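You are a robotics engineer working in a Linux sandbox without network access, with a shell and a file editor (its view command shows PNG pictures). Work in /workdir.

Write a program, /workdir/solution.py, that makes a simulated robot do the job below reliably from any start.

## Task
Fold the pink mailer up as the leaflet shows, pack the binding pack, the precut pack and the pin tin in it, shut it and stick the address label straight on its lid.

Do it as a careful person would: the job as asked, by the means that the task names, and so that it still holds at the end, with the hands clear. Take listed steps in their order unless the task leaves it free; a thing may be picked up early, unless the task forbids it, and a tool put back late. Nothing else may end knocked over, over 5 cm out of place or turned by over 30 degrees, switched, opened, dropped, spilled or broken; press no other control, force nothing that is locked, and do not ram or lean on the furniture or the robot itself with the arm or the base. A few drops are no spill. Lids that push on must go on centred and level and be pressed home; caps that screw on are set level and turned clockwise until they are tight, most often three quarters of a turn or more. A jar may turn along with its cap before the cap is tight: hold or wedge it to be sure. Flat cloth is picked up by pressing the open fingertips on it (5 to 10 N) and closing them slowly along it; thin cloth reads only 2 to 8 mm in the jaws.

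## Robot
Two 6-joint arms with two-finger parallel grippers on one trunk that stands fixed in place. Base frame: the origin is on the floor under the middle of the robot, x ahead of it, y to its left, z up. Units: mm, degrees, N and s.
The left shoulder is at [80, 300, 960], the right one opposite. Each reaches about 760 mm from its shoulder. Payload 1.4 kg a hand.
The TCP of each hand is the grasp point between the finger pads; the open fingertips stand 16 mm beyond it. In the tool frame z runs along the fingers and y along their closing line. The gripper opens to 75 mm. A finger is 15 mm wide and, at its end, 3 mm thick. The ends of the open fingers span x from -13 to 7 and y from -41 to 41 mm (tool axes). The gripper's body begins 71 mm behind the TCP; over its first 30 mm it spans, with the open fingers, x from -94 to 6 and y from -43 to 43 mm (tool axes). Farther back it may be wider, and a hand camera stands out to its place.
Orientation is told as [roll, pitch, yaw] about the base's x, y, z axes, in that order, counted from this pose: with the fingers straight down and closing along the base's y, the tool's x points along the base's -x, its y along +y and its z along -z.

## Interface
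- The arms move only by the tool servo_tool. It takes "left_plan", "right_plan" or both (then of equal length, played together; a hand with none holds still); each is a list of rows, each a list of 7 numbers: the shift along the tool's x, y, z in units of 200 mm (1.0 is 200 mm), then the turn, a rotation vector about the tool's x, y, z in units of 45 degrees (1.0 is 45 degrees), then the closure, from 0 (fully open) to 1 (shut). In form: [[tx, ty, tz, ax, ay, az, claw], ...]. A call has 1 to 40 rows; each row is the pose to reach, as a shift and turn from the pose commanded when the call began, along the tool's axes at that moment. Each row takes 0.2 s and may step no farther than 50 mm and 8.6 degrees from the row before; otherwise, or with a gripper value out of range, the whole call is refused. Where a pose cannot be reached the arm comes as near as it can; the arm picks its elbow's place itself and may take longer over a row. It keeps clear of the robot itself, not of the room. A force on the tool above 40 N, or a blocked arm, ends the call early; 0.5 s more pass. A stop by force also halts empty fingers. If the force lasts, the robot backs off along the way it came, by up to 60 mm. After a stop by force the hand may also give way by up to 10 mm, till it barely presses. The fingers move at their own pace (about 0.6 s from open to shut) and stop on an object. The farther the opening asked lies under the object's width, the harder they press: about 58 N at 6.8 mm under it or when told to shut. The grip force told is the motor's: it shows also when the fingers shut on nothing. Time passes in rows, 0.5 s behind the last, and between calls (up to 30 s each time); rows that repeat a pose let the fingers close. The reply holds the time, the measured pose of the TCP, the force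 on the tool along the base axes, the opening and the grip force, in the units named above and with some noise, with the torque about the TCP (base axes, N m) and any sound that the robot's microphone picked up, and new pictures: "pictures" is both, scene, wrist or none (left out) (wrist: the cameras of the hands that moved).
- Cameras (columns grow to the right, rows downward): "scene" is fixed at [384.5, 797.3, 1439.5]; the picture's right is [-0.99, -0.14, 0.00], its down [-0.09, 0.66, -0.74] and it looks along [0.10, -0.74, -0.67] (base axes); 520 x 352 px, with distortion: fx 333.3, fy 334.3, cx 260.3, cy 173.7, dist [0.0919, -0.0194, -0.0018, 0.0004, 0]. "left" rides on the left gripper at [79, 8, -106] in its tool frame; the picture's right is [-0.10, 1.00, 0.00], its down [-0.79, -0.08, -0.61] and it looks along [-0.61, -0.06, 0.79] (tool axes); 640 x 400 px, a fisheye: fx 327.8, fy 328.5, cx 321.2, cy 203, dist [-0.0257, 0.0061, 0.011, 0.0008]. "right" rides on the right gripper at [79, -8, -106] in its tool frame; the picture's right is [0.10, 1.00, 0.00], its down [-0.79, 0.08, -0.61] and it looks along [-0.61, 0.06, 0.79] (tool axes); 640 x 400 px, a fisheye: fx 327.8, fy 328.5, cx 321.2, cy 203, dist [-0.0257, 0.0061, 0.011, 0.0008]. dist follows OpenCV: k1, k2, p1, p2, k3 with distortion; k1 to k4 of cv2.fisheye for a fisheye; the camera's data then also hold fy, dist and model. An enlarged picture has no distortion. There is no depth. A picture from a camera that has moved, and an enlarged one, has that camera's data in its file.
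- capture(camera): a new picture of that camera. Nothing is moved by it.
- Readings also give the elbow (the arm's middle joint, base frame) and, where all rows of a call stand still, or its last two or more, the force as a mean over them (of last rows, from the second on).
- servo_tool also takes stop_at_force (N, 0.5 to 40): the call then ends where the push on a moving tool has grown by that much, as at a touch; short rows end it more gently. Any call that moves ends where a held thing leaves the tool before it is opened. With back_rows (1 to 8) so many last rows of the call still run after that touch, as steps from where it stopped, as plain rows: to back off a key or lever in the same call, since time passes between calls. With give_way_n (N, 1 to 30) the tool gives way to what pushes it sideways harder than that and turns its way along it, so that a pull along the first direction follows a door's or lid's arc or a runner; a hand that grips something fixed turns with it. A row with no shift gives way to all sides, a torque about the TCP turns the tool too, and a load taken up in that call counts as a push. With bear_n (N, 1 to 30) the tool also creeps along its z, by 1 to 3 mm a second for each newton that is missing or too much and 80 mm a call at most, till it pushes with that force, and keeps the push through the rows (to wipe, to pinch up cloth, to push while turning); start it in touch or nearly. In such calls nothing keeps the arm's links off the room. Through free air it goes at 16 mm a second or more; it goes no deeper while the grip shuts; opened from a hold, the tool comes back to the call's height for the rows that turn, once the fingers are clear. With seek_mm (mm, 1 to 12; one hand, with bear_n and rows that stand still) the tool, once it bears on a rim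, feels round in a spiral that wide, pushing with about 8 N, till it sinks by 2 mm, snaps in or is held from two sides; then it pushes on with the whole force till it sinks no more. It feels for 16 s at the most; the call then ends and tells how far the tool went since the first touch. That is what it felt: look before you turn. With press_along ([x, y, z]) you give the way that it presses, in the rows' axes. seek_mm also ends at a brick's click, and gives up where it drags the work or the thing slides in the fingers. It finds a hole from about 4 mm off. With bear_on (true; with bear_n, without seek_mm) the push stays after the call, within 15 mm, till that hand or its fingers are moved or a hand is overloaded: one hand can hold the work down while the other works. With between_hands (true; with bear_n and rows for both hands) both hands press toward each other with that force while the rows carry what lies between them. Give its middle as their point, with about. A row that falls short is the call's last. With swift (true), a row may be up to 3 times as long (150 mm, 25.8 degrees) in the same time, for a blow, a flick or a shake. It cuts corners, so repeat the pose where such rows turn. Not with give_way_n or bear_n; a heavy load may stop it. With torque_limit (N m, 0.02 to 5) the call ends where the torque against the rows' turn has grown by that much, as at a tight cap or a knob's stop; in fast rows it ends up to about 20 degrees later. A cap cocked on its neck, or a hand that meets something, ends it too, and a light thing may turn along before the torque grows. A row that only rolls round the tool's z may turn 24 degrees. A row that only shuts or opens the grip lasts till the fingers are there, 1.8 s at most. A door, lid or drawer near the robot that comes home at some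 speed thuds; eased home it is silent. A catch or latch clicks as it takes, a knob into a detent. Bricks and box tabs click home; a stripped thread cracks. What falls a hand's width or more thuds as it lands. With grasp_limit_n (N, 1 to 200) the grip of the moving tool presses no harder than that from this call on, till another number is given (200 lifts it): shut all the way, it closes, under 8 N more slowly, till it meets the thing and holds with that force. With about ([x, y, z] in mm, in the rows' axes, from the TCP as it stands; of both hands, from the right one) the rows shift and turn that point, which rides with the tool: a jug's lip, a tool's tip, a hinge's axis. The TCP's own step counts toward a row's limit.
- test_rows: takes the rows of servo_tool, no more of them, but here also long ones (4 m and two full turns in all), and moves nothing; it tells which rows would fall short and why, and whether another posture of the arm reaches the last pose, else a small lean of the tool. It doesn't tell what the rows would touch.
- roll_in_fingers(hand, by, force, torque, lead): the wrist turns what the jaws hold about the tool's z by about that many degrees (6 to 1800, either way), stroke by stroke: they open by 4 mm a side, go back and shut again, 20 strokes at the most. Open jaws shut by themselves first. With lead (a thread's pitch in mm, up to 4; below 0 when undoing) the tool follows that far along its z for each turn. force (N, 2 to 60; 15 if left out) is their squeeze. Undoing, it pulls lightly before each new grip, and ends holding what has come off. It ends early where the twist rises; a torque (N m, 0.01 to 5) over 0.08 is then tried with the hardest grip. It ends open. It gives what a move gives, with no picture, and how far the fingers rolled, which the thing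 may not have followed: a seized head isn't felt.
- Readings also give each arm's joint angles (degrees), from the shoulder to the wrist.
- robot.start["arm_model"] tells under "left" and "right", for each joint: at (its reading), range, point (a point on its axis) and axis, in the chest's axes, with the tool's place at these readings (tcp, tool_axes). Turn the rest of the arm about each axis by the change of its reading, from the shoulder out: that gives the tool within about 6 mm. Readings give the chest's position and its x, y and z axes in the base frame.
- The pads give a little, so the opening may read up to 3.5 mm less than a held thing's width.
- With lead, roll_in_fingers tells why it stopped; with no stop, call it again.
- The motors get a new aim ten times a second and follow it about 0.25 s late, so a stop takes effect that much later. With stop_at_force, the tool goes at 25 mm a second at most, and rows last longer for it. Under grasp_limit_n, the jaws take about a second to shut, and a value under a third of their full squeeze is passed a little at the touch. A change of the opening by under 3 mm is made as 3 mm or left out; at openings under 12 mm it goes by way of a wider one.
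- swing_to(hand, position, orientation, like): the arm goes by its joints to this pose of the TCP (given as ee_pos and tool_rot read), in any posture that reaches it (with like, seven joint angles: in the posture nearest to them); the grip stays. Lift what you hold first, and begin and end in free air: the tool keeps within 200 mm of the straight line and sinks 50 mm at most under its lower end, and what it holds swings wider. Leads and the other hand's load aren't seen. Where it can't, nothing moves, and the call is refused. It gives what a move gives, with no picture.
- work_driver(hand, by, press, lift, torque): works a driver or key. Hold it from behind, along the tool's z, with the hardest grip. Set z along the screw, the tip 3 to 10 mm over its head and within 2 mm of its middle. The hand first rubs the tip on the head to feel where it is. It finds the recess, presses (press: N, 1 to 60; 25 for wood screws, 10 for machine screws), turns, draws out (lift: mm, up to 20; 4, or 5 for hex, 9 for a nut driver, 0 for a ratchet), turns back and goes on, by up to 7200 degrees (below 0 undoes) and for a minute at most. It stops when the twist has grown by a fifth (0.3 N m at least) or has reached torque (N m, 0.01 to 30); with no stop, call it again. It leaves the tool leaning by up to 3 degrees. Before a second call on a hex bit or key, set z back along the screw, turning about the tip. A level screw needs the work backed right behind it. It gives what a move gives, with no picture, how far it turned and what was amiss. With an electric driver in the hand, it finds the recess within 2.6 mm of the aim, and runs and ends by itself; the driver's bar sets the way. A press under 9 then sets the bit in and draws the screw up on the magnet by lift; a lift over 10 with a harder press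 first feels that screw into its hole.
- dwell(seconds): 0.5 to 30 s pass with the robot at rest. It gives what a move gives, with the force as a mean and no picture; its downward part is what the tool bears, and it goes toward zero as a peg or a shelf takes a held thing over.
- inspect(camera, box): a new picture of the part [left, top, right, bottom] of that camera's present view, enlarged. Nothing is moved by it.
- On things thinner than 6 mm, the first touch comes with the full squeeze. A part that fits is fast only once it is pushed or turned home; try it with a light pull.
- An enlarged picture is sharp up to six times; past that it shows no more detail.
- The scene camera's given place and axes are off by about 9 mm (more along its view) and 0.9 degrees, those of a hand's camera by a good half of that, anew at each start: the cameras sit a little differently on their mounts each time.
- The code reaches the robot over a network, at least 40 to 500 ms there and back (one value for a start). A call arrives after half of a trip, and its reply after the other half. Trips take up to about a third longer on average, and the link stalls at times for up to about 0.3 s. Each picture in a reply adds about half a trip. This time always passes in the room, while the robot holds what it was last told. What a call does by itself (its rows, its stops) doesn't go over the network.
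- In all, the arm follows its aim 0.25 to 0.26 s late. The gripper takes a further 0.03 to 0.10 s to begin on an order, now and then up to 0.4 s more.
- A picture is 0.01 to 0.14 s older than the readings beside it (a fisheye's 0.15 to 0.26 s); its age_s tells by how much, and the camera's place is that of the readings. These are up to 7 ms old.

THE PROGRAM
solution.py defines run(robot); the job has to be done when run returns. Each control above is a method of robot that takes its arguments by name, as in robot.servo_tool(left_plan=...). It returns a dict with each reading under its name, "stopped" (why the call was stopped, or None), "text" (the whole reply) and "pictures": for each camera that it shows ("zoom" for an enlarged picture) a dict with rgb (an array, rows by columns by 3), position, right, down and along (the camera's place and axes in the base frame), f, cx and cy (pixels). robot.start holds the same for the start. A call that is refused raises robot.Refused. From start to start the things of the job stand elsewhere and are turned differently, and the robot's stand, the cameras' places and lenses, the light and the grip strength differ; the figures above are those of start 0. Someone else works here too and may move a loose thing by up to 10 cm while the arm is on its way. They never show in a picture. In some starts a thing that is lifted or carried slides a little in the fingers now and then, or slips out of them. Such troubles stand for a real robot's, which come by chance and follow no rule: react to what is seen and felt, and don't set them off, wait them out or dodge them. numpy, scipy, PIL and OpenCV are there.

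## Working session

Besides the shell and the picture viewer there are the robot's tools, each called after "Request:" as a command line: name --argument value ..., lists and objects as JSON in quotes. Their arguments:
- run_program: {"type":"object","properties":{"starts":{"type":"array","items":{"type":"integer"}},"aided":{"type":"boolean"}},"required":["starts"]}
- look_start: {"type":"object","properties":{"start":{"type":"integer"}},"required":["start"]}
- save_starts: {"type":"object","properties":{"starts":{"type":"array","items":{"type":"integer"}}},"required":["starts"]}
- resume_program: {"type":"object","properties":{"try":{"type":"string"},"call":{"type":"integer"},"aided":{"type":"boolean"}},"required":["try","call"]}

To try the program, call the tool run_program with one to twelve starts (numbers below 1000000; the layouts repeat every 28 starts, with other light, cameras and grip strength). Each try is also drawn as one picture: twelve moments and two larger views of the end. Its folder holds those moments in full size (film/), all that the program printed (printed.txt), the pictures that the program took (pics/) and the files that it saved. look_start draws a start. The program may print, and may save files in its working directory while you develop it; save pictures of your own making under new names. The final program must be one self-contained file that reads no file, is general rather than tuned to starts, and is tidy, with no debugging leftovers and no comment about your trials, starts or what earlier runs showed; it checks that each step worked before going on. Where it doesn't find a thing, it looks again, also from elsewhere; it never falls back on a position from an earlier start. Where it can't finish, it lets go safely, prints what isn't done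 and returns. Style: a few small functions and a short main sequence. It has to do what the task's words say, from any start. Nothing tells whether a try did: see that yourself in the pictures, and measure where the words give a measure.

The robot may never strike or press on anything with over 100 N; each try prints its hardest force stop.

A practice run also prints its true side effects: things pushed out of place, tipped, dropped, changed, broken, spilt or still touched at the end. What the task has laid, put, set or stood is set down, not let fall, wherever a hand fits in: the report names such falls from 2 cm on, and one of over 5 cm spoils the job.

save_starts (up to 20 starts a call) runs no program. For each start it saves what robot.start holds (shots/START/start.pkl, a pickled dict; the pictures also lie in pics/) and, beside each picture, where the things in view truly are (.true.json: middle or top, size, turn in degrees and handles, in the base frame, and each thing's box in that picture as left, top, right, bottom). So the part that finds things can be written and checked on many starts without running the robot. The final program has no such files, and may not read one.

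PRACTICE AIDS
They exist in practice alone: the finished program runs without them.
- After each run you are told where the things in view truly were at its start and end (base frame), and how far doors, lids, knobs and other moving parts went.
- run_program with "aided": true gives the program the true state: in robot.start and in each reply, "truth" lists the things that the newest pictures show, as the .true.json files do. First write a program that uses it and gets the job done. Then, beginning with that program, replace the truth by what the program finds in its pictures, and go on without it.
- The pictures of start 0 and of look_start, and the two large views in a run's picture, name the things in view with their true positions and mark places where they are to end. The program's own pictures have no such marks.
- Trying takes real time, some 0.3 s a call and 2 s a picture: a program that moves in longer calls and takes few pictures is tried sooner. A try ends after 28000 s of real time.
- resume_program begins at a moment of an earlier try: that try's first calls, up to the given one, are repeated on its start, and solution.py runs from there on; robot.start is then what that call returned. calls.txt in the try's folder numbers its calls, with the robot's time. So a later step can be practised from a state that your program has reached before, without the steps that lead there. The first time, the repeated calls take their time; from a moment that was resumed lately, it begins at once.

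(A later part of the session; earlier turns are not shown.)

```bash
cd /workdir && cat final/h_bench.py final/i_poses.py final/j_plan.py
```

```text
# ---------------------------------------------------------------- seeing the table and the packs

CELL = 4


def level(xs, ys, z=TABLE):
    """A grid of points at one height, with a row for each x."""
    return grid(xs, ys, [z]).reshape(len(xs), len(ys), 3)


def front_edge(views, xs, ys, slopes):
    """The line x = a + b y along which the light table gives way to the dark floor."""
    drop, points = 0, level(xs, ys)
    for view in views:
        on, off = (view.plan(view.light, points + d * X) for d in (1.5, -1.5))
        bare = view.plan(view.open * (view.pink < PINK), points + 6 * X) * (view.plan(view.open, points - 6 * X) < 0.1)
        drop = drop + bare * (off > 0) * np.maximum(on - off, 0) / view.bright
    rows = np.clip(np.arange(len(xs))[:, None] + np.rint(slopes[:, None, None] * ys).astype(int), 0, len(xs) - 1)
    scores = cv2.GaussianBlur(drop[rows, np.arange(len(ys))].sum(2), (5, 1), 1)
    slope, x = np.unravel_index(scores.argmax(), scores.shape)
    return vec(xs[x], slopes[slope])


def plain(view, points):
    """Whether the view shows bare table or flat card at the points."""
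    colour = cv2.blur(view.plan(view.colour, points), (2, 2))
    contrast = cv2.morphologyEx(colour, cv2.MORPH_GRADIENT, np.ones((3, 3))).max(2) / (colour.mean(2) + 20)
    good = (contrast < 0.09) & (view.plan(view.open, points) > 0.9) & (view.plan(view.blue, points) > -0.45)
    return cv2.erode(np.uint8(good), np.ones((3, 3))) > 0


class Bench:
    """The table: its front edge, its left end and the outline of what stands on it."""

    def __init__(self, views, loose):
        self.edge = front_edge(views, np.arange(150, 420), np.arange(-400, 400, 5), np.linspace(-0.05, 0.05, 21))
        self.frame = lying(self.edge[0], 0, -np.degrees(self.edge[1]))
        self.end = self.find_end(views)
        cells = apply(self.frame, level(np.arange(50, 560, CELL), np.arange(-600, 680, CELL), 0))
        taken = ~np.any([plain(view, cells) for view in views], 0) & (abs(self.inside(cells)[1]) > 24)
        taken &= cKDTree(loose[:, :2]).query(cells[..., :2])[0] > 22
        self.feet = cells[cv2.erode(np.uint8(taken), np.ones((3, 3))) > 0]
        self.tree = cKDTree(self.feet[:, :2])

    def find_end(self, views):
        """The dark seam between the table and the bench beside it."""
        ys = np.arange(180, 620, 2)
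        points, seam = apply(self.frame, level(np.arange(20, 380, 10), ys, 0)), 0
        for view in views:
            light = [view.plan(view.light, points + d * Y) for d in (0, 12, -12)]
            seam = seam + np.clip((np.minimum(*light[1:]) - light[0]) / view.bright, 0, 0.4).sum(0)
        return ys[seam.argmax()]

    def inside(self, points):
        """How far the points lie from the table's front edge and from its left end."""
        local = apply(inv(self.frame), points)
        return local[..., 0], self.end - local[..., 1]

    def room(self, points):
        return np.minimum(self.tree.query(points[..., :2], distance_upper_bound=100)[0], 100)

    def points(self):
        return np.vstack([self.feet[k::7] + height * UP for k, height in enumerate((15, 35, 55, 75))])


class Pack:
    """One of the things to pack: its size, a test for its hue and, once seen, its pose."""

    def __init__(self, name, size, hue, coloured_sides, side, slot, across, rake):
        self.name, self.size, self.hue, self.T, self.packed = name, vec(*size), hue, None, False
        self.side, self.slot, self.across, self.rake = side, slot, across, rake
        self.corners = grid((-0.47, 0.47), (-0.46, 0.46), (0.9, 0.3) if coloured_sides else (1,)) * size

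    def shows(self, view):
        return np.float32(self.hue(view)) * view.clear

    def points(self):
        return apply(self.T, grid(*[np.linspace(-0.5, 0.5, 5)] * 2, (0.8,)) * self.size)

    def width(self, grasp):
        return abs(grasp[..., :2, 1]) @ self.size[:2]

    def find(self, views, centre, span):
        """Looks for the pack within a span of the centre; returns whether the views show it."""
        points = level(*(np.arange(c - s, c + s, CELL) for c, s in zip(centre, span)), TABLE + 14)
        share = sum(cv2.blur(view.plan(self.shows(view), points), (17, 17)) for view in views)
        return share.max() > 0.12 and self.measure(views, points.reshape(-1, 3)[share.argmax()])

    def measure(self, views, spot):
        """Fits the pack's outline to that of its colour near a spot; returns whether it fits."""
        ways = rot(UP, np.arange(0, 360, 15))[:, 0]
        points = level(*(np.arange(c - 70, c + 70) for c in spot[:2]), TABLE + self.size[2])
        eyes, extents = [], []
        for view in views:
            mask = cv2.morphologyEx(view.plan(self.shows(view), points), cv2.MORPH_OPEN, np.ones((3, 3))) > 0.5
            if mask.sum() > 300:
                eyes.append(view.T[:3, 3])
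                extents.append((points[mask] @ ways.T).max(0))
        if not eyes:
            return False
        eyes = np.array(eyes)[:, None]

        def misfit(x):
            corners = apply(lying(*x), self.corners)
            seen = eyes + (corners - eyes) * (points[0, 0, 2] - eyes[..., 2:]) / (corners - eyes)[..., 2:]
            return ((seen @ ways.T).max(1) - extents).ravel()

        fit = min((least_squares(misfit, (*spot[:2], yaw), loss='soft_l1', f_scale=1.5) for yaw in range(0, 180, 30)),
                  key=lambda result: result.cost)
        miss = np.percentile(abs(fit.fun).reshape(len(eyes), -1), 80, 1).min()
        if miss < 7:
            before = 0 if self.T is None else yaw_of(self.T)
            self.T = lying(*fit.x[:2], before + wrapped(fit.x[2] - before, 90 if self.size[0] == self.size[1] else 180))
        return miss < 7


def is_blue(view):
    return (view.blue > 0.2) & (view.red < 0.03)


def is_yellow(view):
    return (view.blue < -0.45) & (view.red > 0.05) & (view.red < -view.blue)


def is_teal(view):
    return (view.red < -0.17) & (view.blue < 0.12)


def new_packs():
    """The packs, each with its hand, its slot (u, v, the hand's heading), the headings to take it at and the rake."""
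    return [Pack('binding pack', (80, 40, 16), is_blue, True, -1, (8, 4, 90), (0, 180), 20),
            Pack('pin tin', (60, 36, 16), is_yellow, True, 1, (52.5, 2, 0), (90, 270), 26),
            Pack('precut pack', (52, 52, 17), is_teal, False, 1, (-46.5, 2, 0), (0, 90, 180, 270), 10)]


def find_pack(rig, pack, views=()):
    """Looks for a pack all over the table: in these views, then in new ones."""
    def found(views):
        return pack.find(views, (490, 60), (290, 570))

    if not (views and found(views)) and not any(found([view]) for view in overviews(rig)):
        raise Failed(f'the {pack.name} was not found')


def survey(rig):
    views = list(overviews(rig))
    for pack in rig.packs:
        find_pack(rig, pack, views)
    rig.bench = Bench(views, np.vstack([thing.points() for thing in (rig.box, *rig.packs)]))


# ---------------------------------------------------------------- the hands' poses, in the mailer's frame

def aimed(side, towards, tilt, roll, rake=0):
    """An orientation of the left hand (side 1), or its mirror image."""
    return lean(90 - side * (90 - towards), tilt, side * roll, rake)


def grip_on(panel, angles, point, towards, flip):
    """The jaws about a panel, with their tips at a point of it and heading along it."""
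    return panel_frame(panel, angles) @ at(vec(*point, 1), axes(vec(cos(towards), sin(towards), 0), flip * UP))


def side_name(side):
    return 'left ' if side > 0 else 'right '


CORNER = vec(-210, 35, 1)
TIPPER = lean(180, 20, 90, 10)
FLOOR_PRESS = at(vec(-50, 40, 3), aimed(1, -15, 42, 0))
FIRST_GRIP = grip_on('front', {'front': 88}, (45, -90), 62, 1)
FRONT_GRIP = grip_on('front', {'front': 88}, (62, -90), 115, -1)
FRONT = Crease('front', 45, {})


def under_front(depth, height=7):
    return at(FRONT.point(61 - depth, height), lean(90, 52, -90, 15))


def front_stop(angle, behind=4):
    radius, tilt, rake = (np.interp(angle, (10, 45, 90, 140), keys)
                          for keys in ((45, 42, 42, 46), (52, 48, 30, 20), (15, 22, 32, 35)))
    return at(FRONT.arc(angle, radius, behind), lean(90, tilt, -90, rake)), 0, [FRONT.way(angle + 90), FRONT.way(angle)]


def wall_grip(side, height=25):
    return at(Crease(side_name(side) + 'outer', -12, {}).point(-2.4, height), aimed(side, 0, 0, 90, 25))


def tipped(side, roll, pitch, pivot=150):
    """The mailer with one side and its back raised."""
    return about(side * pivot * X, side * Y, roll) @ about(-58.5 * Y, X, pitch)


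def lid_grip(back, lid):
    return grip_on('lid', {'back': back, 'lid': lid}, (-55, 212), -13, -1)


BACK_FOLD = [(45, 0), (55, -10), (65, -22), (75, -35), (90, -50), (105, -60), (120, -68), (135, -74), (150, -80)]


def ear_stop(side, wall, angles, angle, radius=40, behind=5):
    crease = Crease(f'{side_name(side)}{wall} ear', -90.5 if wall == 'front' else 74.5, angles)
    attitude = (-12, 45, 15) if wall == 'front' else vec(-8, 50, 80) + vec(45, -5, 25) * max(angle, 0) / 150
    return at(crease.arc(angle, radius, behind), aimed(side, *attitude)), 0, [crease.way(angle + 90)]


# The side wall's way up and over: the angles of its outer and inner part, where the finger meets the inner part,
# the hand's tilt and rake, its gap, and how far the pad lies from the finger's outside.
ROLL_KEYS = np.array([(14, 3, 42, 50, 0, 0, 3), (26, 10, 41, 50, 3, 0, 3), (45, 20, 38, 50, 5, 0, 3),
                      (90, 45, 33, 40, 20, 10, 3), (90, 90, 40, 15, 25, 58, 1.5), (90, 130, 47, 5, 25, 54, 0),
                      (90, 165, 53, 2, 25, 26, 0)])


def roll_stop(side, outer, inner, radius, tilt, rake, gap, lead):
    crease = Crease(side_name(side) + 'outer', -12, {})
    along, across = crease.way(outer + inner), crease.way(outer + inner + 90)
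    p = crease.arc(outer, 62) + 4.7 * crease.way(outer + inner / 2) + radius * along - 1.5 * across
    return at(p, aimed(side, 0, tilt, 90, rake), finger(-side * (gap / 2 + lead))), gap, [across, along]


def beside_wall(side, out, height):
    return at(Crease(side_name(side) + 'outer', -12, {}).point(out, height), aimed(side, 0, 50, 90))


# ---------------------------------------------------------------- choosing where to work

def ease(hand, T, gap, things):
    """How well a hand can take up these poses: 1 is with room to spare, below 0 is not at all."""
    q, margin = hand.solve(T)
    _, room, stand = hand.room(q, gap, things)
    return np.min([margin / 10, room / 15, stand / 20], 0)


class Stage:
    """A piece of work: the mailer's usual place for it, its shapes, and the poses that both hands take up together."""

    def __init__(self, usual, shapes, pairs, rule=None):
        self.usual, self.rule = vec(*usual), rule or supported
        self.outline = np.vstack([placed(folded(angles), RIM_PANEL[::4], RIM[::4]) for angles in shapes])
        self.pairs = pairs

    def ease(self, rig, M):
        things = cKDTree(rig.bench.points())
        scores = [self.rule(rig.bench, M), (rig.bench.room(apply(M, self.outline)).min(-1) - 8) / 20]
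        for pair in self.pairs:
            poses = [(hand, M @ T) for hand, T in zip(rig.hands, pair) if T is not None]
            scores += [ease(hand, T, 30, things) for hand, T in poses]
            if len(poses) == 2:
                scores.append(arm_gap(*(hand.shapes(hand.solve(T)[0]) for hand, T in poses)) / 20)
        return np.min(scores, 0)

    def place(self, rig):
        best = self.usual
        for steps, counts in (((30, 45, 8), (4, 3, 2)), ((8, 18, 4), (3, 2, 1))):
            tries = best + steps * grid(*(range(-n, n + 1) for n in counts))
            scores = np.minimum(self.ease(rig, lying(*tries.T)), 1) - norm((tries - self.usual) / (900, 1500, 150))
            best = tries[scores.argmax()]
        return lying(*best)

    def space(self, rig, M):
        """Points of the mailer and the hands that come low over the table."""
        points = [apply(M, self.outline), apply(M, surface(FLAT)[abs(SURFACE[:, 1]) < 60])]
        for hand, T in ((h, T) for pair in self.pairs for h, T in zip(rig.hands, pair) if T is not None):
            points.append(hand.balls(hand.solve(M @ T)[0]) - np.outer(RADII, UP))
        points = np.vstack(points)
        return points[points[:, 2] < TABLE + 35]


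def supported(bench, M):
    """The mailer's floor lies on the table."""
    front, left = bench.inside(apply(M, grid((-70, 70), (-58, 58), [0])))
    return np.minimum(front, left).min(-1) / 10


def overhanging(bench, M):
    """The left wall's corner hangs over the table's edge, far enough to tip the blank by."""
    return np.minimum(1.3 - abs(bench.inside(apply(M, CORNER))[0] + 25) / 9, 1.6 - abs(yaw_of(inv(bench.frame) @ M) - 10) / 7)


def side_stage(side, usual, holder, shape):
    stops = [ear_stop(side, wall, shape, angle)[0] for wall in ('front', 'back') for angle in (0, 150)]
    stops += [backed(stops[0], 50), backed(stops[2], 50), beside_wall(side, 150, 12), wall_grip(side, 12)]
    stops += [roll_stop(side, *key)[0] for key in ROLL_KEYS[2:6]]
    return Stage(usual, [shape], [(T, holder)[::side] for T in stops])


def stages():
    walls = {'front': 88, 'back': 88, 'lid': -40}
    left_wall = {'left ' + name: 90 for name in ('front ear', 'back ear', 'outer', 'top', 'inner')}
    raised = tipped(1, 16, 5)
    return {
        'front': Stage((460, 0, 8), [FLAT], [(at(CORNER, TIPPER), under_front(-30))]
                       + [(FLOOR_PRESS, front_stop(angle)[0]) for angle in (20, 90, 140)] + [(None, FIRST_GRIP)], overhanging),
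        'back': Stage((405, 10, -62), [{'front': 88}],
                      [(backed(raised @ lid_grip(0, 0), way), raised @ FRONT_GRIP) for way in (0, 90)]
                      + [(lid_grip(*key), FRONT_GRIP) for key in [*BACK_FOLD[::2], (166, -86)]]),
        'left': side_stage(1, (450, 50, -72), FRONT_GRIP, walls),
        'right': side_stage(-1, (450, -20, -104), wall_grip(1), walls | left_wall)}


STAGES = stages()


def plan(rig):
    rig.places = {name: stage.place(rig) for name, stage in STAGES.items()}
```

```bash
cd /workdir && cat final/k_packs.py final/l_walls.py final/z_main.py
```

```text
# ---------------------------------------------------------------- moving the packs

def grasps(headings, rakes):
    """Tool poses in a pack's frame."""
    return at(7 * UP, lean(*grid(headings, rakes).T))


def grasp_ease(hand, pack, T, grasp):
    things, gap = hand.rig.things(pack), min(pack.width(grasp) + 20, 75)
    return np.min([ease(hand, P, gap, things) for P in (T @ grasp, backed(T @ grasp, 90), lifted(T @ grasp, 40))], 0)


def packing_ease(rig, pack, T):
    """How well the pack can be taken from these poses in the way it goes into the box."""
    return np.max([grasp_ease(rig.hand(pack.side), pack, T, G) for G in grasps(pack.across, [pack.rake])], 0)


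def pick(hand, pack, grasp):
    rig, width = hand.rig, pack.width(grasp)
    hand.travel(backed(pack.T @ grasp, 90), min(width + 20, 75))
    expected = pack.T
    if not pack.find([hand_view(hand)], pack.T[:2, 3], (150, 150)):
        find_pack(rig, pack)
    if norm(change(expected, pack.T)) > 25:
        raise Failed(f'the {pack.name} has been moved')
    T = pack.T @ grasp
    hand.reach(backed(T, 25), 3)
    hand.reach(T)
    if not width - 6 < hand.pinch(12) < width + 3:
        raise Failed(f'the {pack.name} is not between the fingers')
    pack.T = None
    hand.move(lifted(T, 20), lifted(T, 40), step=20, careful=True)


def put(hand, pack, grasp, T, height):
    width = pack.width(grasp)
    hand.reach(lifted(T @ grasp, 25), 3, careful=True)
    if hand.opening() < width - 6:
        raise Failed(f'the {pack.name} has slipped out')
    hand.reach(lifted(T @ grasp, 1))
    hand.set_gap(width + 6)
    hand.move(lifted(T @ grasp, height), step=20)
    pack.T = T
    if not pack.find([hand_view(hand)], T[:2, 3], (60, 60)):
        find_pack(hand.rig, pack)


def free_room(rig, pack, places, busy):
    """How far a pack at these places stays from the busy points, other things and the table's edges."""
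    front, left = rig.bench.inside(places)
    others = [other.points() for other in rig.packs if other is not pack and other.T is not None]
    away = cKDTree(np.vstack([busy, *others])[:, :2]).query(places[..., :2])[0]
    return np.min([away, rig.bench.room(places), front + 15, abs(left) + 20], 0) - norm(pack.size[:2]) / 2


def park(rig, pack, busy):
    """Moves a pack to where it is out of the way and easy to take."""
    if pack.T is None:
        find_pack(rig, pack)
    if min(free_room(rig, pack, pack.T[:3, 3], busy) / 25, packing_ease(rig, pack, pack.T)) > 0.6:
        return
    places = grid(range(220, 720, 20), range(-560, 640, 20), [TABLE])
    room = np.minimum(free_room(rig, pack, places, busy) / 25, 1.5)
    roomy = room >= min(1, np.sort(room)[-60])
    T = lying(*places[roomy, :2].T[..., None], np.arange(0, 360, 30))
    worth = np.minimum(room[roomy, None], packing_ease(rig, pack, T))
    worth = np.minimum(worth, 1.5) - norm(T[..., :3, 3] - pack.T[:3, 3]) / 1000
    order = np.argsort(-worth, None)[:300]
    T, worth, options = T.reshape(-1, 4, 4)[order], worth.ravel()[order], []
    for hand, grasp in itertools.product(rig.hands, grasps(range(0, 360, 90), (0, 15, 30, 45))):
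        if pack.width(grasp) < 62:
            scores = np.minimum(grasp_ease(hand, pack, T, grasp), min(grasp_ease(hand, pack, pack.T, grasp), 1.5))
            scores = np.minimum(scores, worth) + 0.1 * (scores + worth) - pack.width(grasp) / 500
            options.append((scores.max(), hand, grasp, T[scores.argmax()]))
    _, hand, grasp, goal = max(options, key=lambda option: option[0])
    hand.other.rest()
    pick(hand, pack, grasp)
    hand.travel(lifted(goal @ grasp, 45), load=45)
    put(hand, pack, grasp, goal, 80)


def clear_table(rig):
    """Moves the packs out of the way of the blank and the hands."""
    spaces = [STAGES[name].space(rig, M) for name, M in rig.places.items()]
    swept = apply(drag_path(rig, rig.places['front'], ()), SURFACE[::3]).reshape(-1, 3)
    for pack in rig.packs:
        attempt(rig, park, pack, np.vstack([*spaces, swept]))


# ---------------------------------------------------------------- dragging the flat blank

DRAG_SPOTS = np.array([(s * u, v, 0) for s in (1, -1) for u, v in (
    (190, 0), (124, 30), (124, -30), (115, 86), (115, -86), (110, 185), (50, -90), (50, 205), (50, 150), (50, 90),
    (50, 262), (60, 30), (60, -30), (15, 0))])


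def drag_path(rig, goal, packs):
    """Poses that lead the mailer to the goal, in a bow round whatever stands on the table."""
    tree = cKDTree(np.vstack([rig.bench.feet] + [pack.points() for pack in packs])[:, :2])
    outline = placed(folded(rig.box.angles), RIM_PANEL[::5], RIM[::5])
    first, last, t = rig.box.M @ pose(HEART), goal @ pose(HEART), np.linspace(0, 1, 25)[:, None]
    turn, best = wrapped(yaw_of(last) - yaw_of(first)), (np.inf, None)
    for *bow, turn in grid(*[range(-120, 121, 40)] * 2, (turn, turn - 360 * np.sign(turn))):
        hearts = first[:3, 3] * (1 - t) + last[:3, 3] * t + vec(*bow, 0) * np.minimum(1.5 * sin(180 * t), 1)
        path = lying(*hearts[:, :2].T, yaw_of(first) + turn * t[:, 0]) @ pose(-HEART)
        rim = apply(path, outline)
        room = tree.query(rim[..., :2], distance_upper_bound=25)[0].min(1)
        room = np.min([room, rig.bench.inside(hearts)[0] - 70, 590 - hearts[:, 0]], 0)
        cost = 40 * np.maximum(25 - room, 0).mean() + norm(np.diff(rim, axis=0)).max(1).sum()
        best = min(best, (cost, path), key=lambda tried: tried[0])
    return best[1]


def drag_tracks(rig, path):
    """How well the hands can follow two spots of the blank along a path, their common tilt, and the spots' tracks."""
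    tracks, things, options = np.swapaxes(apply(path, DRAG_SPOTS), 0, 1), rig.things(rig.box), []
    apart = (tracks[:, None, :, 1] - tracks[:, :, 1]).min(2)
    for tilt in (-3, 10, 22):
        scores = [np.minimum(ease(hand, at(tracks, lean(-25 * hand.side, tilt)), 0, things) - 0.3,
                             (rig.bench.inside(tracks)[0] - 15) / 20).min(1) for hand in rig.hands]
        worth = np.minimum(np.minimum(np.minimum.outer(*scores), (apart - 110) / 30), 1)
        best = np.unravel_index((worth + norm(DRAG_SPOTS[:, None] - DRAG_SPOTS) / 500).argmax(), worth.shape)
        options.append((worth[best] - tilt / 60, tilt, dict(zip(rig.hands, tracks[list(best)]))))
    return max(options, key=lambda option: option[0])


def drag(rig, tilt, tracks):
    """Drags the blank with the shut fingers of both hands, pressed on it, along their tracks."""
    aims, count = {hand: track[0] for hand, track in tracks.items()}, len(tracks[rig.left])
    bear = {'bear_n': 1.5, 'press_along': (lean(0, tilt).T @ -UP).tolist()}

    def above(hand, height):
        return at(aims[hand] + height * UP, lean(-25 * hand.side, tilt))

    def go(heights, **options):
        rig.move({hand: [above(hand, height) for height in heights] for hand in rig.hands}, **options)

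    def tip(hand):
        return apply(hand.pose(), TIP) * (1, 1, 0) + TABLE * UP

    for hand in sorted(rig.hands, key=lambda hand: hand.side * (tip(hand) - aims[hand])[1]):
        hand.travel(above(hand, 50), 0)
    go((15, 0), step=15)
    go((0,), hold=5, **bear)
    tracks = {hand: track + tip(hand) - track[0] for hand, track in tracks.items()}
    for k in range(1, count + 7):
        lags = {hand: track[min(k, count - 1)] - tip(hand) for hand, track in tracks.items()}
        if k >= count and max(map(norm, lags.values())) < 4:
            break
        aims = {hand: aims[hand] + lag * min(0.8, 35 / (norm(lag) + 1e-9)) for hand, lag in lags.items()}
        go((0,), step=4, hold=1, **bear)
    aims = {hand: tip(hand) for hand in rig.hands}
    go((5, 60), step=15)
    for hand in rig.hands:
        hand.settle()


def drag_to_edge(rig):
    """Drags the blank, stroke by stroke, to where its front wall can be raised."""
    stage, goal = STAGES['front'], rig.places['front']
    enough = min(stage.ease(rig, goal), 1) - 0.6
    for _ in range(16):
        look(rig)
        if stage.ease(rig, rig.box.M) > enough and overhanging(rig.bench, rig.box.M) > 0.4:
            return
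        path = drag_path(rig, goal, rig.packs)
        way = np.r_[0, norm(np.diff(apply(path, DRAG_SPOTS[[1, 16]]), axis=0)).max(1).cumsum()]
        strokes = []
        for length in np.minimum(way[-1], (200, 130, 70)):
            part = path[abs(way - np.linspace(0, length, int(length / 30) + 2)[:, None]).argmin(1)]
            part[-1] = between(part[0], part[-1], 1.1, HEART)
            worth, *stroke = drag_tracks(rig, part)
            strokes.append((worth + length / 300, stroke))
        drag(rig, *max(strokes, key=lambda stroke: stroke[0])[1])
    raise Failed('the blank could not be dragged to the edge of the table')


# ---------------------------------------------------------------- holding the mailer

def take_hold(hand, name, grip, gap=30, way=60, thickness=1.4):
    """Takes hold of the mailer, unless the hand has this hold already; grip is the tool's pose in the mailer's frame."""
    rig, box = hand.rig, hand.rig.box
    if hand.hold and hand.hold[0] == name:
        return
    release(hand)
    for _ in range(3):
        hand.travel(backed(box.M @ grip, way), gap)
        look(rig, hand)
        if norm(change(hand.target(), backed(box.M @ grip, way))) < 25:
            break
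    hand.reach(backed(box.M @ grip, way - 20), 3)
    hand.reach(box.M @ grip)
    if not 0.5 * thickness < hand.pinch(25) < thickness + 2:
        raise Failed(f'the {hand.name} hand missed the {name}')
    hand.hold, hand.grip = (name, gap, way), inv(box.M) @ hand.target()


def release(hand):
    if hand.hold:
        (_, gap, way), hand.hold, T = hand.hold, None, hand.rig.box.M @ hand.grip
        hand.move(T, (T, gap), hold=2)
        hand.move(backed(T, way), step=20)


def carry(hand, goal):
    """Slides the held mailer to another place."""
    box = hand.rig.box
    if norm(change(box.M, goal)) > 10:
        path = drag_path(hand.rig, goal, [pack for pack in hand.rig.packs if not pack.packed])
        hand.move(*lifted(path[2::2] @ hand.grip, 3), goal @ hand.grip, hold=1)
        box.M = goal


def bear(hand, force):
    """Presses the held mailer on the table."""
    hand.move(hand.loaded(hand.rig.box.M @ hand.grip, -force * UP), step=10, hold=1)


def sweep(first, last, step):
    return np.linspace(first, last, int(abs(last - first) / step) + 2)


def check(box, name, low, high):
    if not low <= box.angles[name] <= high:
        raise Failed(f'the {name} crease stands at {box.angles[name]:.0f} degrees')


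# ---------------------------------------------------------------- the front and back walls

def tip_blank(rig):
    """Presses the overhanging corner down until the front wall is off the table; returns the blank's pose then."""
    left, M, push = rig.left, rig.box.M, None
    sagging = {'left outer': -6, 'left top': -11, 'left inner': -11}
    left.reach(M @ at(CORNER + 8 * UP, TIPPER))
    for first, last in ((0, 32), (36, 42), (46, 52)):
        flap = rig.bench.frame @ pose(R=rot(Y, -sweep(first, last, 9))) @ inv(rig.bench.frame) @ M
        stops = [(at(p, M[:3, :3] @ TIPPER), 0, XYZ) for p in apply(flap, CORNER)]
        push = left.steer(stops, push=push, within=2.5, hold=1)
        guesses = [M @ pose(-7 * X) @ about(220 * X, Y, roll) @ about(290 * Y, X, -pitch) for roll in (1, 4) for pitch in (1, 4)]
        views = [scene_view(rig, rig.box.points()), hand_view(rig.right)]
        seen = max((Estimate(views, guess, FLAT | sagging, (10, 10, 10, 4, 4, 4), dict.fromkeys(sagging, 4), 20)
                    for guess in guesses), key=lambda e: e.seen)
        note_tip(rig, M, seen)
        if seen.agreement > 0.6 and apply(seen.M, FRONT.point(61, 0))[2] > TABLE + 25:
            return seen.M
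    raise Failed('the blank did not tip')


def get_under_front(rig):
    """Slips the right hand's fingers under the front wall while the left hand tips the blank."""
    left, right, box = rig.left, rig.right, rig.box
    drag_to_edge(rig)
    left.rest()
    right.travel(box.M @ under_front(-45, 30), 0)
    left.travel(box.M @ at(CORNER + 40 * UP, TIPPER), 0)
    look(rig, left, right)
    if overhanging(rig.bench, box.M) < 0:
        raise Failed('the blank has been moved')
    raised = tip_blank(rig)
    M, height = lying(*raised[:2, 3], yaw_of(raised)), apply(raised, FRONT.point(61, 0))[2] - TABLE
    right.reach(M @ under_front(-20, max(height - 28, 7)))
    right.reach(M @ under_front(20, max(height - 28, 7)))
    right.reach(M @ under_front(20, max(height - 15, 18)))
    left.move(box.M @ at(CORNER, TIPPER), box.M @ at(CORNER + 50 * UP, TIPPER), step=5)
    box.expect({'front': np.degrees(np.arctan2(max(height - 12, 21), 41))}, 8)


def fold_front(rig):
    left, right, box = rig.left, rig.right, rig.box
    look(rig)
    if box.angles['front'] < 30:
        get_under_front(rig)
    else:
        right.travel(box.M @ front_stop(box.angles['front'], 25)[0], 0)
    left.travel(lifted(box.M @ FLOOR_PRESS, 60), 30)
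    left.move(box.M @ FLOOR_PRESS, left.loaded(box.M @ FLOOR_PRESS, -22 * UP), step=10, hold=1)
    look(rig, left, right)
    check(box, 'front', 12, 100)
    stops = [front_stop(angle) for angle in sweep(box.angles['front'], 140, 13)]
    box.expect({'front': 45}, 20)
    right.steer(stops, box.M, limit=8, within=5)
    rig.wait(30)
    right.move(*[box.M @ front_stop(angle)[0] for angle in sweep(130, 70, 12)], box.M @ front_stop(70, 25)[0], step=15)
    left.move(box.M @ FLOOR_PRESS, lifted(box.M @ FLOOR_PRESS, 90), step=15)
    box.expect({'front': 82}, 8)
    look(rig, left, right)
    check(box, 'front', 72, 100)
    left.rest()


def hold_front(rig, place):
    """Has the right hand hold the front wall, with the mailer at one of its places."""
    right, things = rig.right, rig.things(rig.box)
    if not right.hold and ease(right, rig.box.M @ FRONT_GRIP, 30, things) < 0.8:
        path = drag_path(rig, place, rig.packs)
        take_hold(right, 'middle of the front wall', FIRST_GRIP)
        carry(right, path[np.minimum(*(ease(right, path @ grip, 30, things) for grip in (FIRST_GRIP, FRONT_GRIP))).argmax()])
    take_hold(right, 'front wall', FRONT_GRIP)
    rig.box.expect({'front': 88}, 3)
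    carry(right, place)


def take_lid(rig):
    """Tips the blank by its front wall, takes the lid's corner and lays the floor down again."""
    left, right, box = rig.left, rig.right, rig.box
    back, lid = box.angles['back'], box.angles['lid']
    share = np.clip(1 - back / 20, 0, 1)
    raised = box.M @ tipped(1, 16 * share, 5 * share)
    left.travel(lifted(backed(raised @ lid_grip(back, lid), 90), 60 * share), 55)
    right.move(raised @ right.grip, step=10, hold=2)
    left.move(backed(raised @ lid_grip(back, lid), 90))
    views = [scene_view(rig, apply(raised, surface(box.angles))), hand_view(left)]
    seen = Estimate(views, raised, box.angles, (6, 6, 6, 4, 4, 3), {'front': 3, 'back': 3, 'lid': 3}, 20)
    note_tip(rig, raised, seen)
    left.reach(seen.M @ lid_grip(seen.angles['back'], seen.angles['lid']))
    if not 0.7 < left.pinch(58) < 3.5:
        raise Failed('the left hand missed the lid')
    ts = np.linspace(0.1, 1, 10)
    lowered = [box.M @ tipped(1, 16 * share * (1 - t * t), 5 * share * (1 - t)) for t in ts]
    rig.move({left: [M @ lid_grip(back + 35 * share * t, lid + 5 * share * t) for M, t in zip(lowered, ts)],
              right: [M @ right.grip for M in lowered]})


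def fold_back(rig, peak=166):
    left, right, box = rig.left, rig.right, rig.box
    hold_front(rig, rig.places['back'])
    look(rig)
    take_lid(rig)
    bear(right, 12)
    keys = [key for key in BACK_FOLD if key[0] > box.angles['back']] + [(peak - 6, -84), (peak, -86)]
    box.expect({'back': 45, 'lid': -20}, 20)
    left.steer([(lid_grip(*key), 0, [Y, UP]) for key in keys], box.M, limit=10, within=6)
    note_peak(rig)
    rig.wait(30)
    left.steer([(lid_grip(*key), 0, [Y, UP]) for key in ((150, -72), (130, -56), (110, -40), (97, -25))], box.M, limit=10, within=6)
    T = box.M @ lid_grip(92, -30)
    left.move(T, (T, 50), hold=2)
    left.move(backed(T, 100))
    box.expect({'back': 90, 'lid': -40}, 8)
    box.expect({'left back ear': -25, 'right back ear': -25}, 12)
    look(rig, left)
    check(box, 'back', 83, 104)


# ---------------------------------------------------------------- the ears and the side walls

def push_ear(hand, wall, peak):
    rig, box, name = hand.rig, hand.rig.box, f'{hand.name} {wall} ear'

    def stop(*where):
        return ear_stop(hand.side, wall, box.angles, *where)

    first = box.angles[name]
    start = box.M @ (stop(first, 48, 22) if first < 30 else stop(first, 40, 14))[0]
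    hand.travel(lifted(backed(start, 60), 40), 0)
    hand.move(backed(start, 60), start, step=20)
    stops, leave = [stop(angle) for angle in (*sweep(first, peak, 17), peak)], [stop(a)[0] for a in (peak - 30, 100, 65)]
    box.expect({name: 45}, 25)
    hand.steer(stops, box.M)
    note_peak(rig)
    rig.wait(30)
    hand.move(*box.M @ leave, backed(box.M @ leave[-1], 70))
    box.expect({name: 86}, 8)
    box.expect({wall: box.angles[wall]}, 4)
    look(rig, hand)


def fold_ear(hand, wall):
    box, name, peak = hand.rig.box, f'{hand.name} {wall} ear', 150
    for _ in range(4):
        if box.angles[name] < 84:
            push_ear(hand, wall, peak)
            peak = min(peak + np.clip((89 - box.angles[name]) / 0.6, 6, 18), 178)
    check(box, name, 80, 108)


def get_under_side(hand):
    """Slips the fingers under the flat side wall while the other hand tips the mailer."""
    rig, box, side, holder = hand.rig, hand.rig.box, hand.side, hand.other
    hand.travel(lifted(box.M @ beside_wall(side, 150, 12), 80), 0)
    hand.move(box.M @ beside_wall(side, 150, 12), step=20)
    holder.move(box.M @ tipped(side, 8, 2, 150 if side > 0 else 93) @ holder.grip, step=10, hold=2)
    note_peak(rig)
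    hand.move(box.M @ beside_wall(side, 107, 6), step=15)
    rig.move({hand: [box.M @ roll_stop(side, *key)[0] for key in ROLL_KEYS[:2]],
              holder: [box.M @ holder.grip, holder.loaded(box.M @ holder.grip, -8 * UP)]}, step=10)


def lock_side(hand):
    """Squeezes the rolled wall and presses it down until its tabs click into the floor."""
    rig, M, side = hand.rig, hand.rig.box.M, hand.side
    rig.heard = ''
    hand.move((M @ wall_grip(side, 14), 0), hold=6, grasp_limit_n=30)
    for force in (8, 12, 15, 20):
        if rig.heard.count('click') < 2:
            hand.move(hand.loaded(M @ wall_grip(side, 12), -force * UP), step=4, hold=3, grasp_limit_n=5)
    hand.move(M @ wall_grip(side, 10), (M @ wall_grip(side, 10), 22), hold=1)
    hand.move(lifted(M @ wall_grip(side), 65), step=15)


def fold_side(hand):
    rig, box, side = hand.rig, hand.rig.box, hand.side
    creases = [side_name(side) + part for part in ('outer', 'top', 'inner')]
    get_under_side(hand)
    note_peak(rig)
    keys = np.vstack([np.linspace(a, b, 5)[1:] for a, b in zip(ROLL_KEYS[2:], ROLL_KEYS[3:])])
    box.expect(dict.fromkeys(creases, 30), 15)
    hand.steer([roll_stop(side, *key) for key in keys], box.M, step=12)
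    note_peak(rig)
    lock_side(hand)
    if 'click' in rig.heard:
        box.expect(dict.fromkeys([*creases, f'{hand.name} front ear', f'{hand.name} back ear', 'front', 'back'], 90), 2)
    look(rig, hand)
    check(box, creases[0], 82, 98)


def build_side(rig, side):
    """Folds one side's ears in and rolls its wall over them, while the other hand holds the mailer."""
    hand = rig.hand(side)
    if side > 0:
        hold_front(rig, rig.places['left'])
    else:
        hold_wall(rig.left, rig.places['right'])
    bear(hand.other, 8)
    look(rig, hand)
    fold_ear(hand, 'front')
    fold_ear(hand, 'back')
    fold_side(hand)


def hold_wall(hand, place):
    """Has a hand hold its locked side wall, with the mailer at a place."""
    take_hold(hand, 'side wall', wall_grip(hand.side), 28, 65, 6)
    release(hand.other)
    hand.other.rest()
    carry(hand, place)


# ---------------------------------------------------------------- the job

def let_go(rig):
    """Opens the hands, draws them back from whatever they touch and takes them to their rests."""
    for hand in rig.hands:
        T, hand.hold = hand.pose(), None
        with contextlib.suppress(Failed):
            hand.move(T, (T, min(hand.opening() + 15, 75)), hold=2)
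            hand.move(*[P for P in (backed(T, 30), lifted(backed(T, 60), 20)) if hand.solve(P)[1] > 0] or [T])
        hand.settle()
    for hand in rig.hands:
        with contextlib.suppress(Failed):
            hand.rest()


def attempt(rig, step, *arguments, tries=4):
    """Does a step, and does it anew if it fails."""
    for left in reversed(range(tries)):
        try:
            return step(rig, *arguments)
        except Failed as trouble:
            print(trouble)
            let_go(rig)
            if not left:
                raise
```

```bash
cd /workdir && cat final/dev.py tools/b.sh tools/out.sh tools/ed.py tools/off.py
```

```text
# ======== development harness (not part of the final program) ========
import builtins, pickle, glob, time, traceback, os, json
np.set_printoptions(precision=1, suppress=True, linewidth=220)
LOGF = None
def say(*a):
    global LOGF
    LOGF = LOGF or open('out.txt', 'w')
    builtins.print(*a, file=LOGF, flush=True)

TNAMES = {'front wall': 'front', 'back wall': 'back', 'tuck flap': 'tuck', 'lid': 'lid'}
for s_ in ('left', 'right'):
    TNAMES.update({s_ + ' outer wall': s_ + ' outer', s_ + ' wall top': s_ + ' top', s_ + ' inner wall': s_ + ' inner', s_ + ' front ear': s_ + ' front ear', s_ + ' back ear': s_ + ' back ear', s_ + ' lid wing': s_ + ' wing'})

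class Dev:
    n = 0; truth = {}; fresh = {}; log = []; rig = None; looks = []

_call = Rig.call
def dev_call(self, tool, **kw):
    Dev.n += 1; Dev.rig = self
    r = _call(self, tool, **kw)
    for t in r.get('truth') or []:
        k = t['name'].replace('pink mailer ', ''); Dev.truth[k] = t; Dev.fresh[k] = Dev.n
    odd = {k: r[k] for k in r if r[k] is not None and (k in ('heard', 'stopped') or 'out of reach' in k or 'leant' in k)}
    if odd: say(f'   [{Dev.n}] ***', str(odd)[:200])
    Dev.log.append((Dev.n, tool, {k: v for k, v in kw.items() if 'plan' not in k}, {k: v for k, v in r.items() if k not in ('pictures', 'text')}, {h.name: (h.aim.copy(), h.gap) for h in self.hands}))
    return r
Rig.call = dev_call

_photograph = photograph
def photograph(rig, camera, reply):
    v = _photograph(rig, camera, reply)
    v.note = dict(n=Dev.n, camera=camera, T=v.T.copy(), tint=rig.tints[camera], hands=[(h.joints(), h.opening()) for h in rig.hands])
    return v

def true_box():
    m = Dev.truth.get('pink mailer')
    if not m: return None, {}
    return lying(*m['centre'][:2], m['yaw']), {TNAMES[k]: t['now'] for k, t in Dev.truth.items() if k in TNAMES}

def off(M, T): return vec(*(M[:2, 3] - T[:2, 3]), wrapped(yaw_of(M) - yaw_of(T)))

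def print(*a): say(f'   [{Dev.n}] !!!', *a)
def short(k): return ''.join(w[0] for w in k.split()) if ' ' in k else k
def report(rig, tag=''):
    M, A = true_box(); m = Dev.truth['pink mailer']
    say(f'[{Dev.n}] {tag} true', np.int32([*m['centre'], m['yaw'], m['tilt']]), 'off', off(rig.box.M, M), ' '.join(f'{short(k)}={v:.0f}' + (f'({rig.box.angles[k]:.0f})' if abs(rig.box.angles[k] - v) > 3 else '') for k, v in A.items() if abs(v - rig.box.angles[k]) > 3 or abs(v) > 2.5 and (abs(v - 90) > 3.5 or k.split()[-1] in ('wing', 'tuck', 'lid'))))
def peek(rig, tag=''):
    scene_view(rig, rig.box.points()); report(rig, 'peek ' + tag)
_look = look
def look(rig, *a, **k):
    try:
        seen = _look(rig, *a, **k)
    except Failed:
        report(rig, 'LOOK FAILED'); raise
    report(rig, f'look {seen.seen}/{seen.agreement:.2f}')
    return seen

def note_peak(rig):
    import inspect; peek(rig, inspect.stack()[1].function)
def true_pose():
    M, A = true_box(); F = folded(A); names = [k for k in TNAMES if Dev.fresh.get(k, -9) >= Dev.n - 3 and 'wing' not in k and 'ear' not in k]
    def middle(k): o = np.array(PANELS[k][3]); return vec(*(o.min(0) + o.max(0)) / 2, 1)
    P = np.array([(0, 0, 1)] + [apply(F[NAMES.index(TNAMES[k])], middle(TNAMES[k])) for k in names]); Q = np.array([Dev.truth[k]['centre'] for k in ['pink mailer'] + names])
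    return M @ nudge(least_squares(lambda x: (apply(M @ nudge(x), P) - Q).ravel(), np.zeros(6)).x)
def note_tip(rig, guess, seen):
    T = true_pose()
    report(rig, f'tip {seen.seen}/{seen.agreement:.2f} seen {change(guess, seen.M)} true {change(guess, T)} front z {apply(seen.M, FRONT.point(61, 0))[2] - TABLE:.0f} ({apply(T, FRONT.point(61, 0))[2] - TABLE:.0f})')

class Pickler(pickle.Pickler):
    def persistent_id(self, o):
        if o is Dev.rig.robot: return 'robot'
        if isinstance(o, (type, type(say))) and globals().get(o.__name__) is o and o.__module__ == say.__module__: return o.__name__
class Unpickler(pickle.Unpickler):
    def persistent_load(self, k): return self.robot if k == 'robot' else globals()[k]

def checkpoint(rig, k):
    rig.reply = {a: b for a, b in rig.reply.items() if a != 'pictures'}
    with open(f'state{Dev.n}.pkl', 'wb') as f: Pickler(f).dump((rig, k, Dev.n, Dev.truth, Dev.fresh))
    with open('states.txt', 'a') as f: builtins.print(Dev.n, *signature(rig.reply), file=f)

def signature(r): return np.r_[r['time_s'], r['left_ee_pos'], r['right_ee_pos']]
def state_for(start):
    found = [(round(norm(row[1:] - signature(start)) / 3), -int(f.split('/')[-2][:3]), f.replace('states.txt', f'state{int(row[0])}.pkl'))
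             for f in glob.glob('/workdir/runs/*/states.txt') for row in np.loadtxt(f, ndmin=2)]
    say('resumed', min(found)); return min(found)[2]

def run(robot):
    t0 = time.process_time(); first = 0
    if robot.start['time_s'] > 5:
        u = Unpickler(open(state_for(robot.start), 'rb')); u.robot = robot
        rig, first, Dev.n, Dev.truth, Dev.fresh = u.load(); patch(rig)
    else:
        rig = Rig(robot)
    Dev.rig = rig
    for t in robot.start.get('truth') or []: Dev.truth[t['name'].replace('pink mailer ', '')] = t
    try:
        for k, (name, step) in enumerate(STEPS):
            if k < first: continue
            step(rig)
            say(f'== {k} {name} done: call {Dev.n} t={rig.reply["time_s"]:.0f} cpu={time.process_time() - t0:.0f}')
            checkpoint(rig, k + 1)
            if name == UNTIL: break
    except Exception as e:
        say(f'== FAILED in {name} at call {Dev.n}:', repr(e), [f'{f.name}:{f.lineno}' for f in traceback.extract_tb(e.__traceback__)][1:])
    finally:
        pickle.dump((Dev.log, Dev.looks), open('log.pkl', 'wb'))

RESUME = UNTIL = None
def patch(rig): pass
_put = put
def put(hand, pack, grasp, T, height):
    _put(hand, pack, grasp, T, height)
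    t = Dev.truth[pack.name]
    say(f'[{Dev.n}] put', pack.name, hand.name, np.int32([*T[:2, 3], yaw_of(T)]), 'seen', off(pack.T, T), 'true', t['centre'], t['tilt'])
_plan = plan
def plan(rig):
    _plan(rig); say(rig.bench.edge, rig.bench.end, [(k, np.int32([*M[:2,3],yaw_of(M)]).tolist(), round(float(STAGES[k].ease(rig,M)),1)) for k,M in rig.places.items()])
def prepare(rig): survey(rig); plan(rig)
STEPS = [('cal', calibrate), ('plan', prepare), ('clear', clear_table), ('drag', drag_to_edge), ('front', fold_front), ('back', fold_back),
         ('left', lambda rig: build_side(rig, 1)), ('right', lambda rig: build_side(rig, -1))]
#!/bin/bash
# dev build: final parts + harness + overrides
cd /workdir; cat final/[a-z]_*.py final/dev.py "$@" > solution.py; python3 -m pyflakes solution.py 2>/dev/null | head; python3 -c "import solution"
#!/bin/bash
# tools/out.sh RUN [grep pattern] : out.txt of all starts of a run
cd /workdir; for d in runs/$(printf %03d $1)_start*; do echo "--- $d"; grep -E "${2:-.}" $d/out.txt | cut -c1-${3:-220}; done
def edit(p,*pairs):
    p='/workdir/final/'+p; s=open(p).read()
    for a,b in zip(pairs[::2],pairs[1::2]):
        assert s.count(a)==1,(p,a,s.count(a))
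        s=s.replace(a,b)
    open(p,'w').write(s)
def cut(p,a,b,new):
    p='/workdir/final/'+p; s=open(p).read()
    i=s.index(a); j=s.index(b,i+1) if b else len(s)
    open(p,'w').write(s[:i]+new+s[j:])
# offline helpers: rebuild rigs / views from a run folder
import sys; sys.path.insert(0,'/workdir')
import solution as S
from solution import *
print=builtins.print
from PIL import Image
exec(open('/workdir/tools/truths.py').read())
np.set_printoptions(precision=2,suppress=True,linewidth=200)
def rdir(run,start): return f'/workdir/runs/{run:03d}_start{start}'
def pic(d,n):
    log=pickle.load(open(d+'/log.pkl','rb'))[0]; ns=[e[0] for e in log if e[1] in('capture','inspect')]
    fs=sorted(glob.glob(f'{d}/pics/*.png'),key=lambda f:int(os.path.basename(f).split('_')[0]))
    f=fs[ns.index(n)-len(ns)]
    p=json.load(open(f[:-4]+'.json')); p['rgb']=np.array(Image.open(f).convert('RGB'))
    return p
def fresh_rig(start):
    class R: pass
    R.start=pickle.load(open(f'/workdir/shots/{start}/start.pkl','rb'))
    return Rig(R)
def state(run,start,n):
    u=Unpickler(open(f'{rdir(run,start)}/state{n}.pkl','rb')); u.robot=None
    return u.load()
def shots(run,start,rig,lo=0,hi=1e9):
    d=rdir(run,start); log=pickle.load(open(d+'/log.pkl','rb'))[0]
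    for n,tool,kw,r,aims in log:
        if 'left_ee_pos' in r: rig.reply=r
        if tool in('capture','inspect') and lo<=n<=hi:
            yield n,kw['camera'],S._photograph(rig,kw['camera'],{'pictures':{'p':pic(d,n)}}),r
def overlay(v,edges=None,scale=1):
    im=v.rgb.copy(); im[v.open<.5]=im[v.open<.5]*.6+(0,0,70)
    im=cv2.resize(im,None,fx=scale,fy=scale)
    if edges is not None and len(edges.index):
        for p,f,o in zip(v.project(edges.points),edges.found,edges.outer):
            cv2.circle(im,np.int32((p+.5)*scale).tolist(),1,((0,255,0) if o else (0,255,255)) if f else ((255,0,0) if o else (255,160,0)),-1)
    return im[::-1,::-1].copy() if v.fisheye else im
def sheet(ims,cols,scale=1,name='a'):
    ims=[cv2.resize(i,None,fx=scale,fy=scale,interpolation=cv2.INTER_AREA) for i in ims]
    h=max(i.shape[0] for i in ims);w=max(i.shape[1] for i in ims)
    M=np.zeros((h*((len(ims)+cols-1)//cols),w*min(cols,len(ims)),3),np.uint8)
    for k,i in enumerate(ims): M[k//cols*h:k//cols*h+i.shape[0],k%cols*w:k%cols*w+i.shape[1]]=i
    Image.fromarray(M).save(f'/workdir/view/{name}.png')
def tagged(im,t):
    cv2.putText(im,str(t),(3,16),0,.55,(255,255,0),2); return im
def states(run,s): return sorted(int(f.split('state')[1][:-4]) for f in glob.glob(rdir(run,s)+'/state*.pkl'))
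def px(p): return np.int32(np.c_[(650-p[...,1].ravel()),(900-p[...,0].ravel())]*0.37)
def dots(im,p,c):
    for a in px(p): cv2.circle(im,a.tolist(),1,c,-1)
def hand_cloud(gap=0):
    P=[]
    for z in np.arange(18,-52,-3.):
        lo=np.interp(-z,(-18,35,48),(-5,-55,-94)); th=np.interp(-z,(-18,4,28,50),(3,6.5,14,22))
        P+=[(x,s*(gap/2+y),z) for x in np.linspace(lo,7,int((7-lo)/8)+2) for y in (0,th if True else 0) for s in (1,-1)]
    P+=[(x,y,z) for x in np.linspace(-96,6,10) for y in np.linspace(-43,43,7) for z in (-58,-82)]
    P+=[(-44+28*cos(a),28*sin(a),z) for a in range(0,360,30) for z in (-90,-110,-130,-150,-180)]
    P+=[(x,y,z) for x in (64,79,94) for y in (-20,0,20) for z in (-100,-130)]+[(x,0,-110) for x in (0,20,40)]
    return np.array(P)
```

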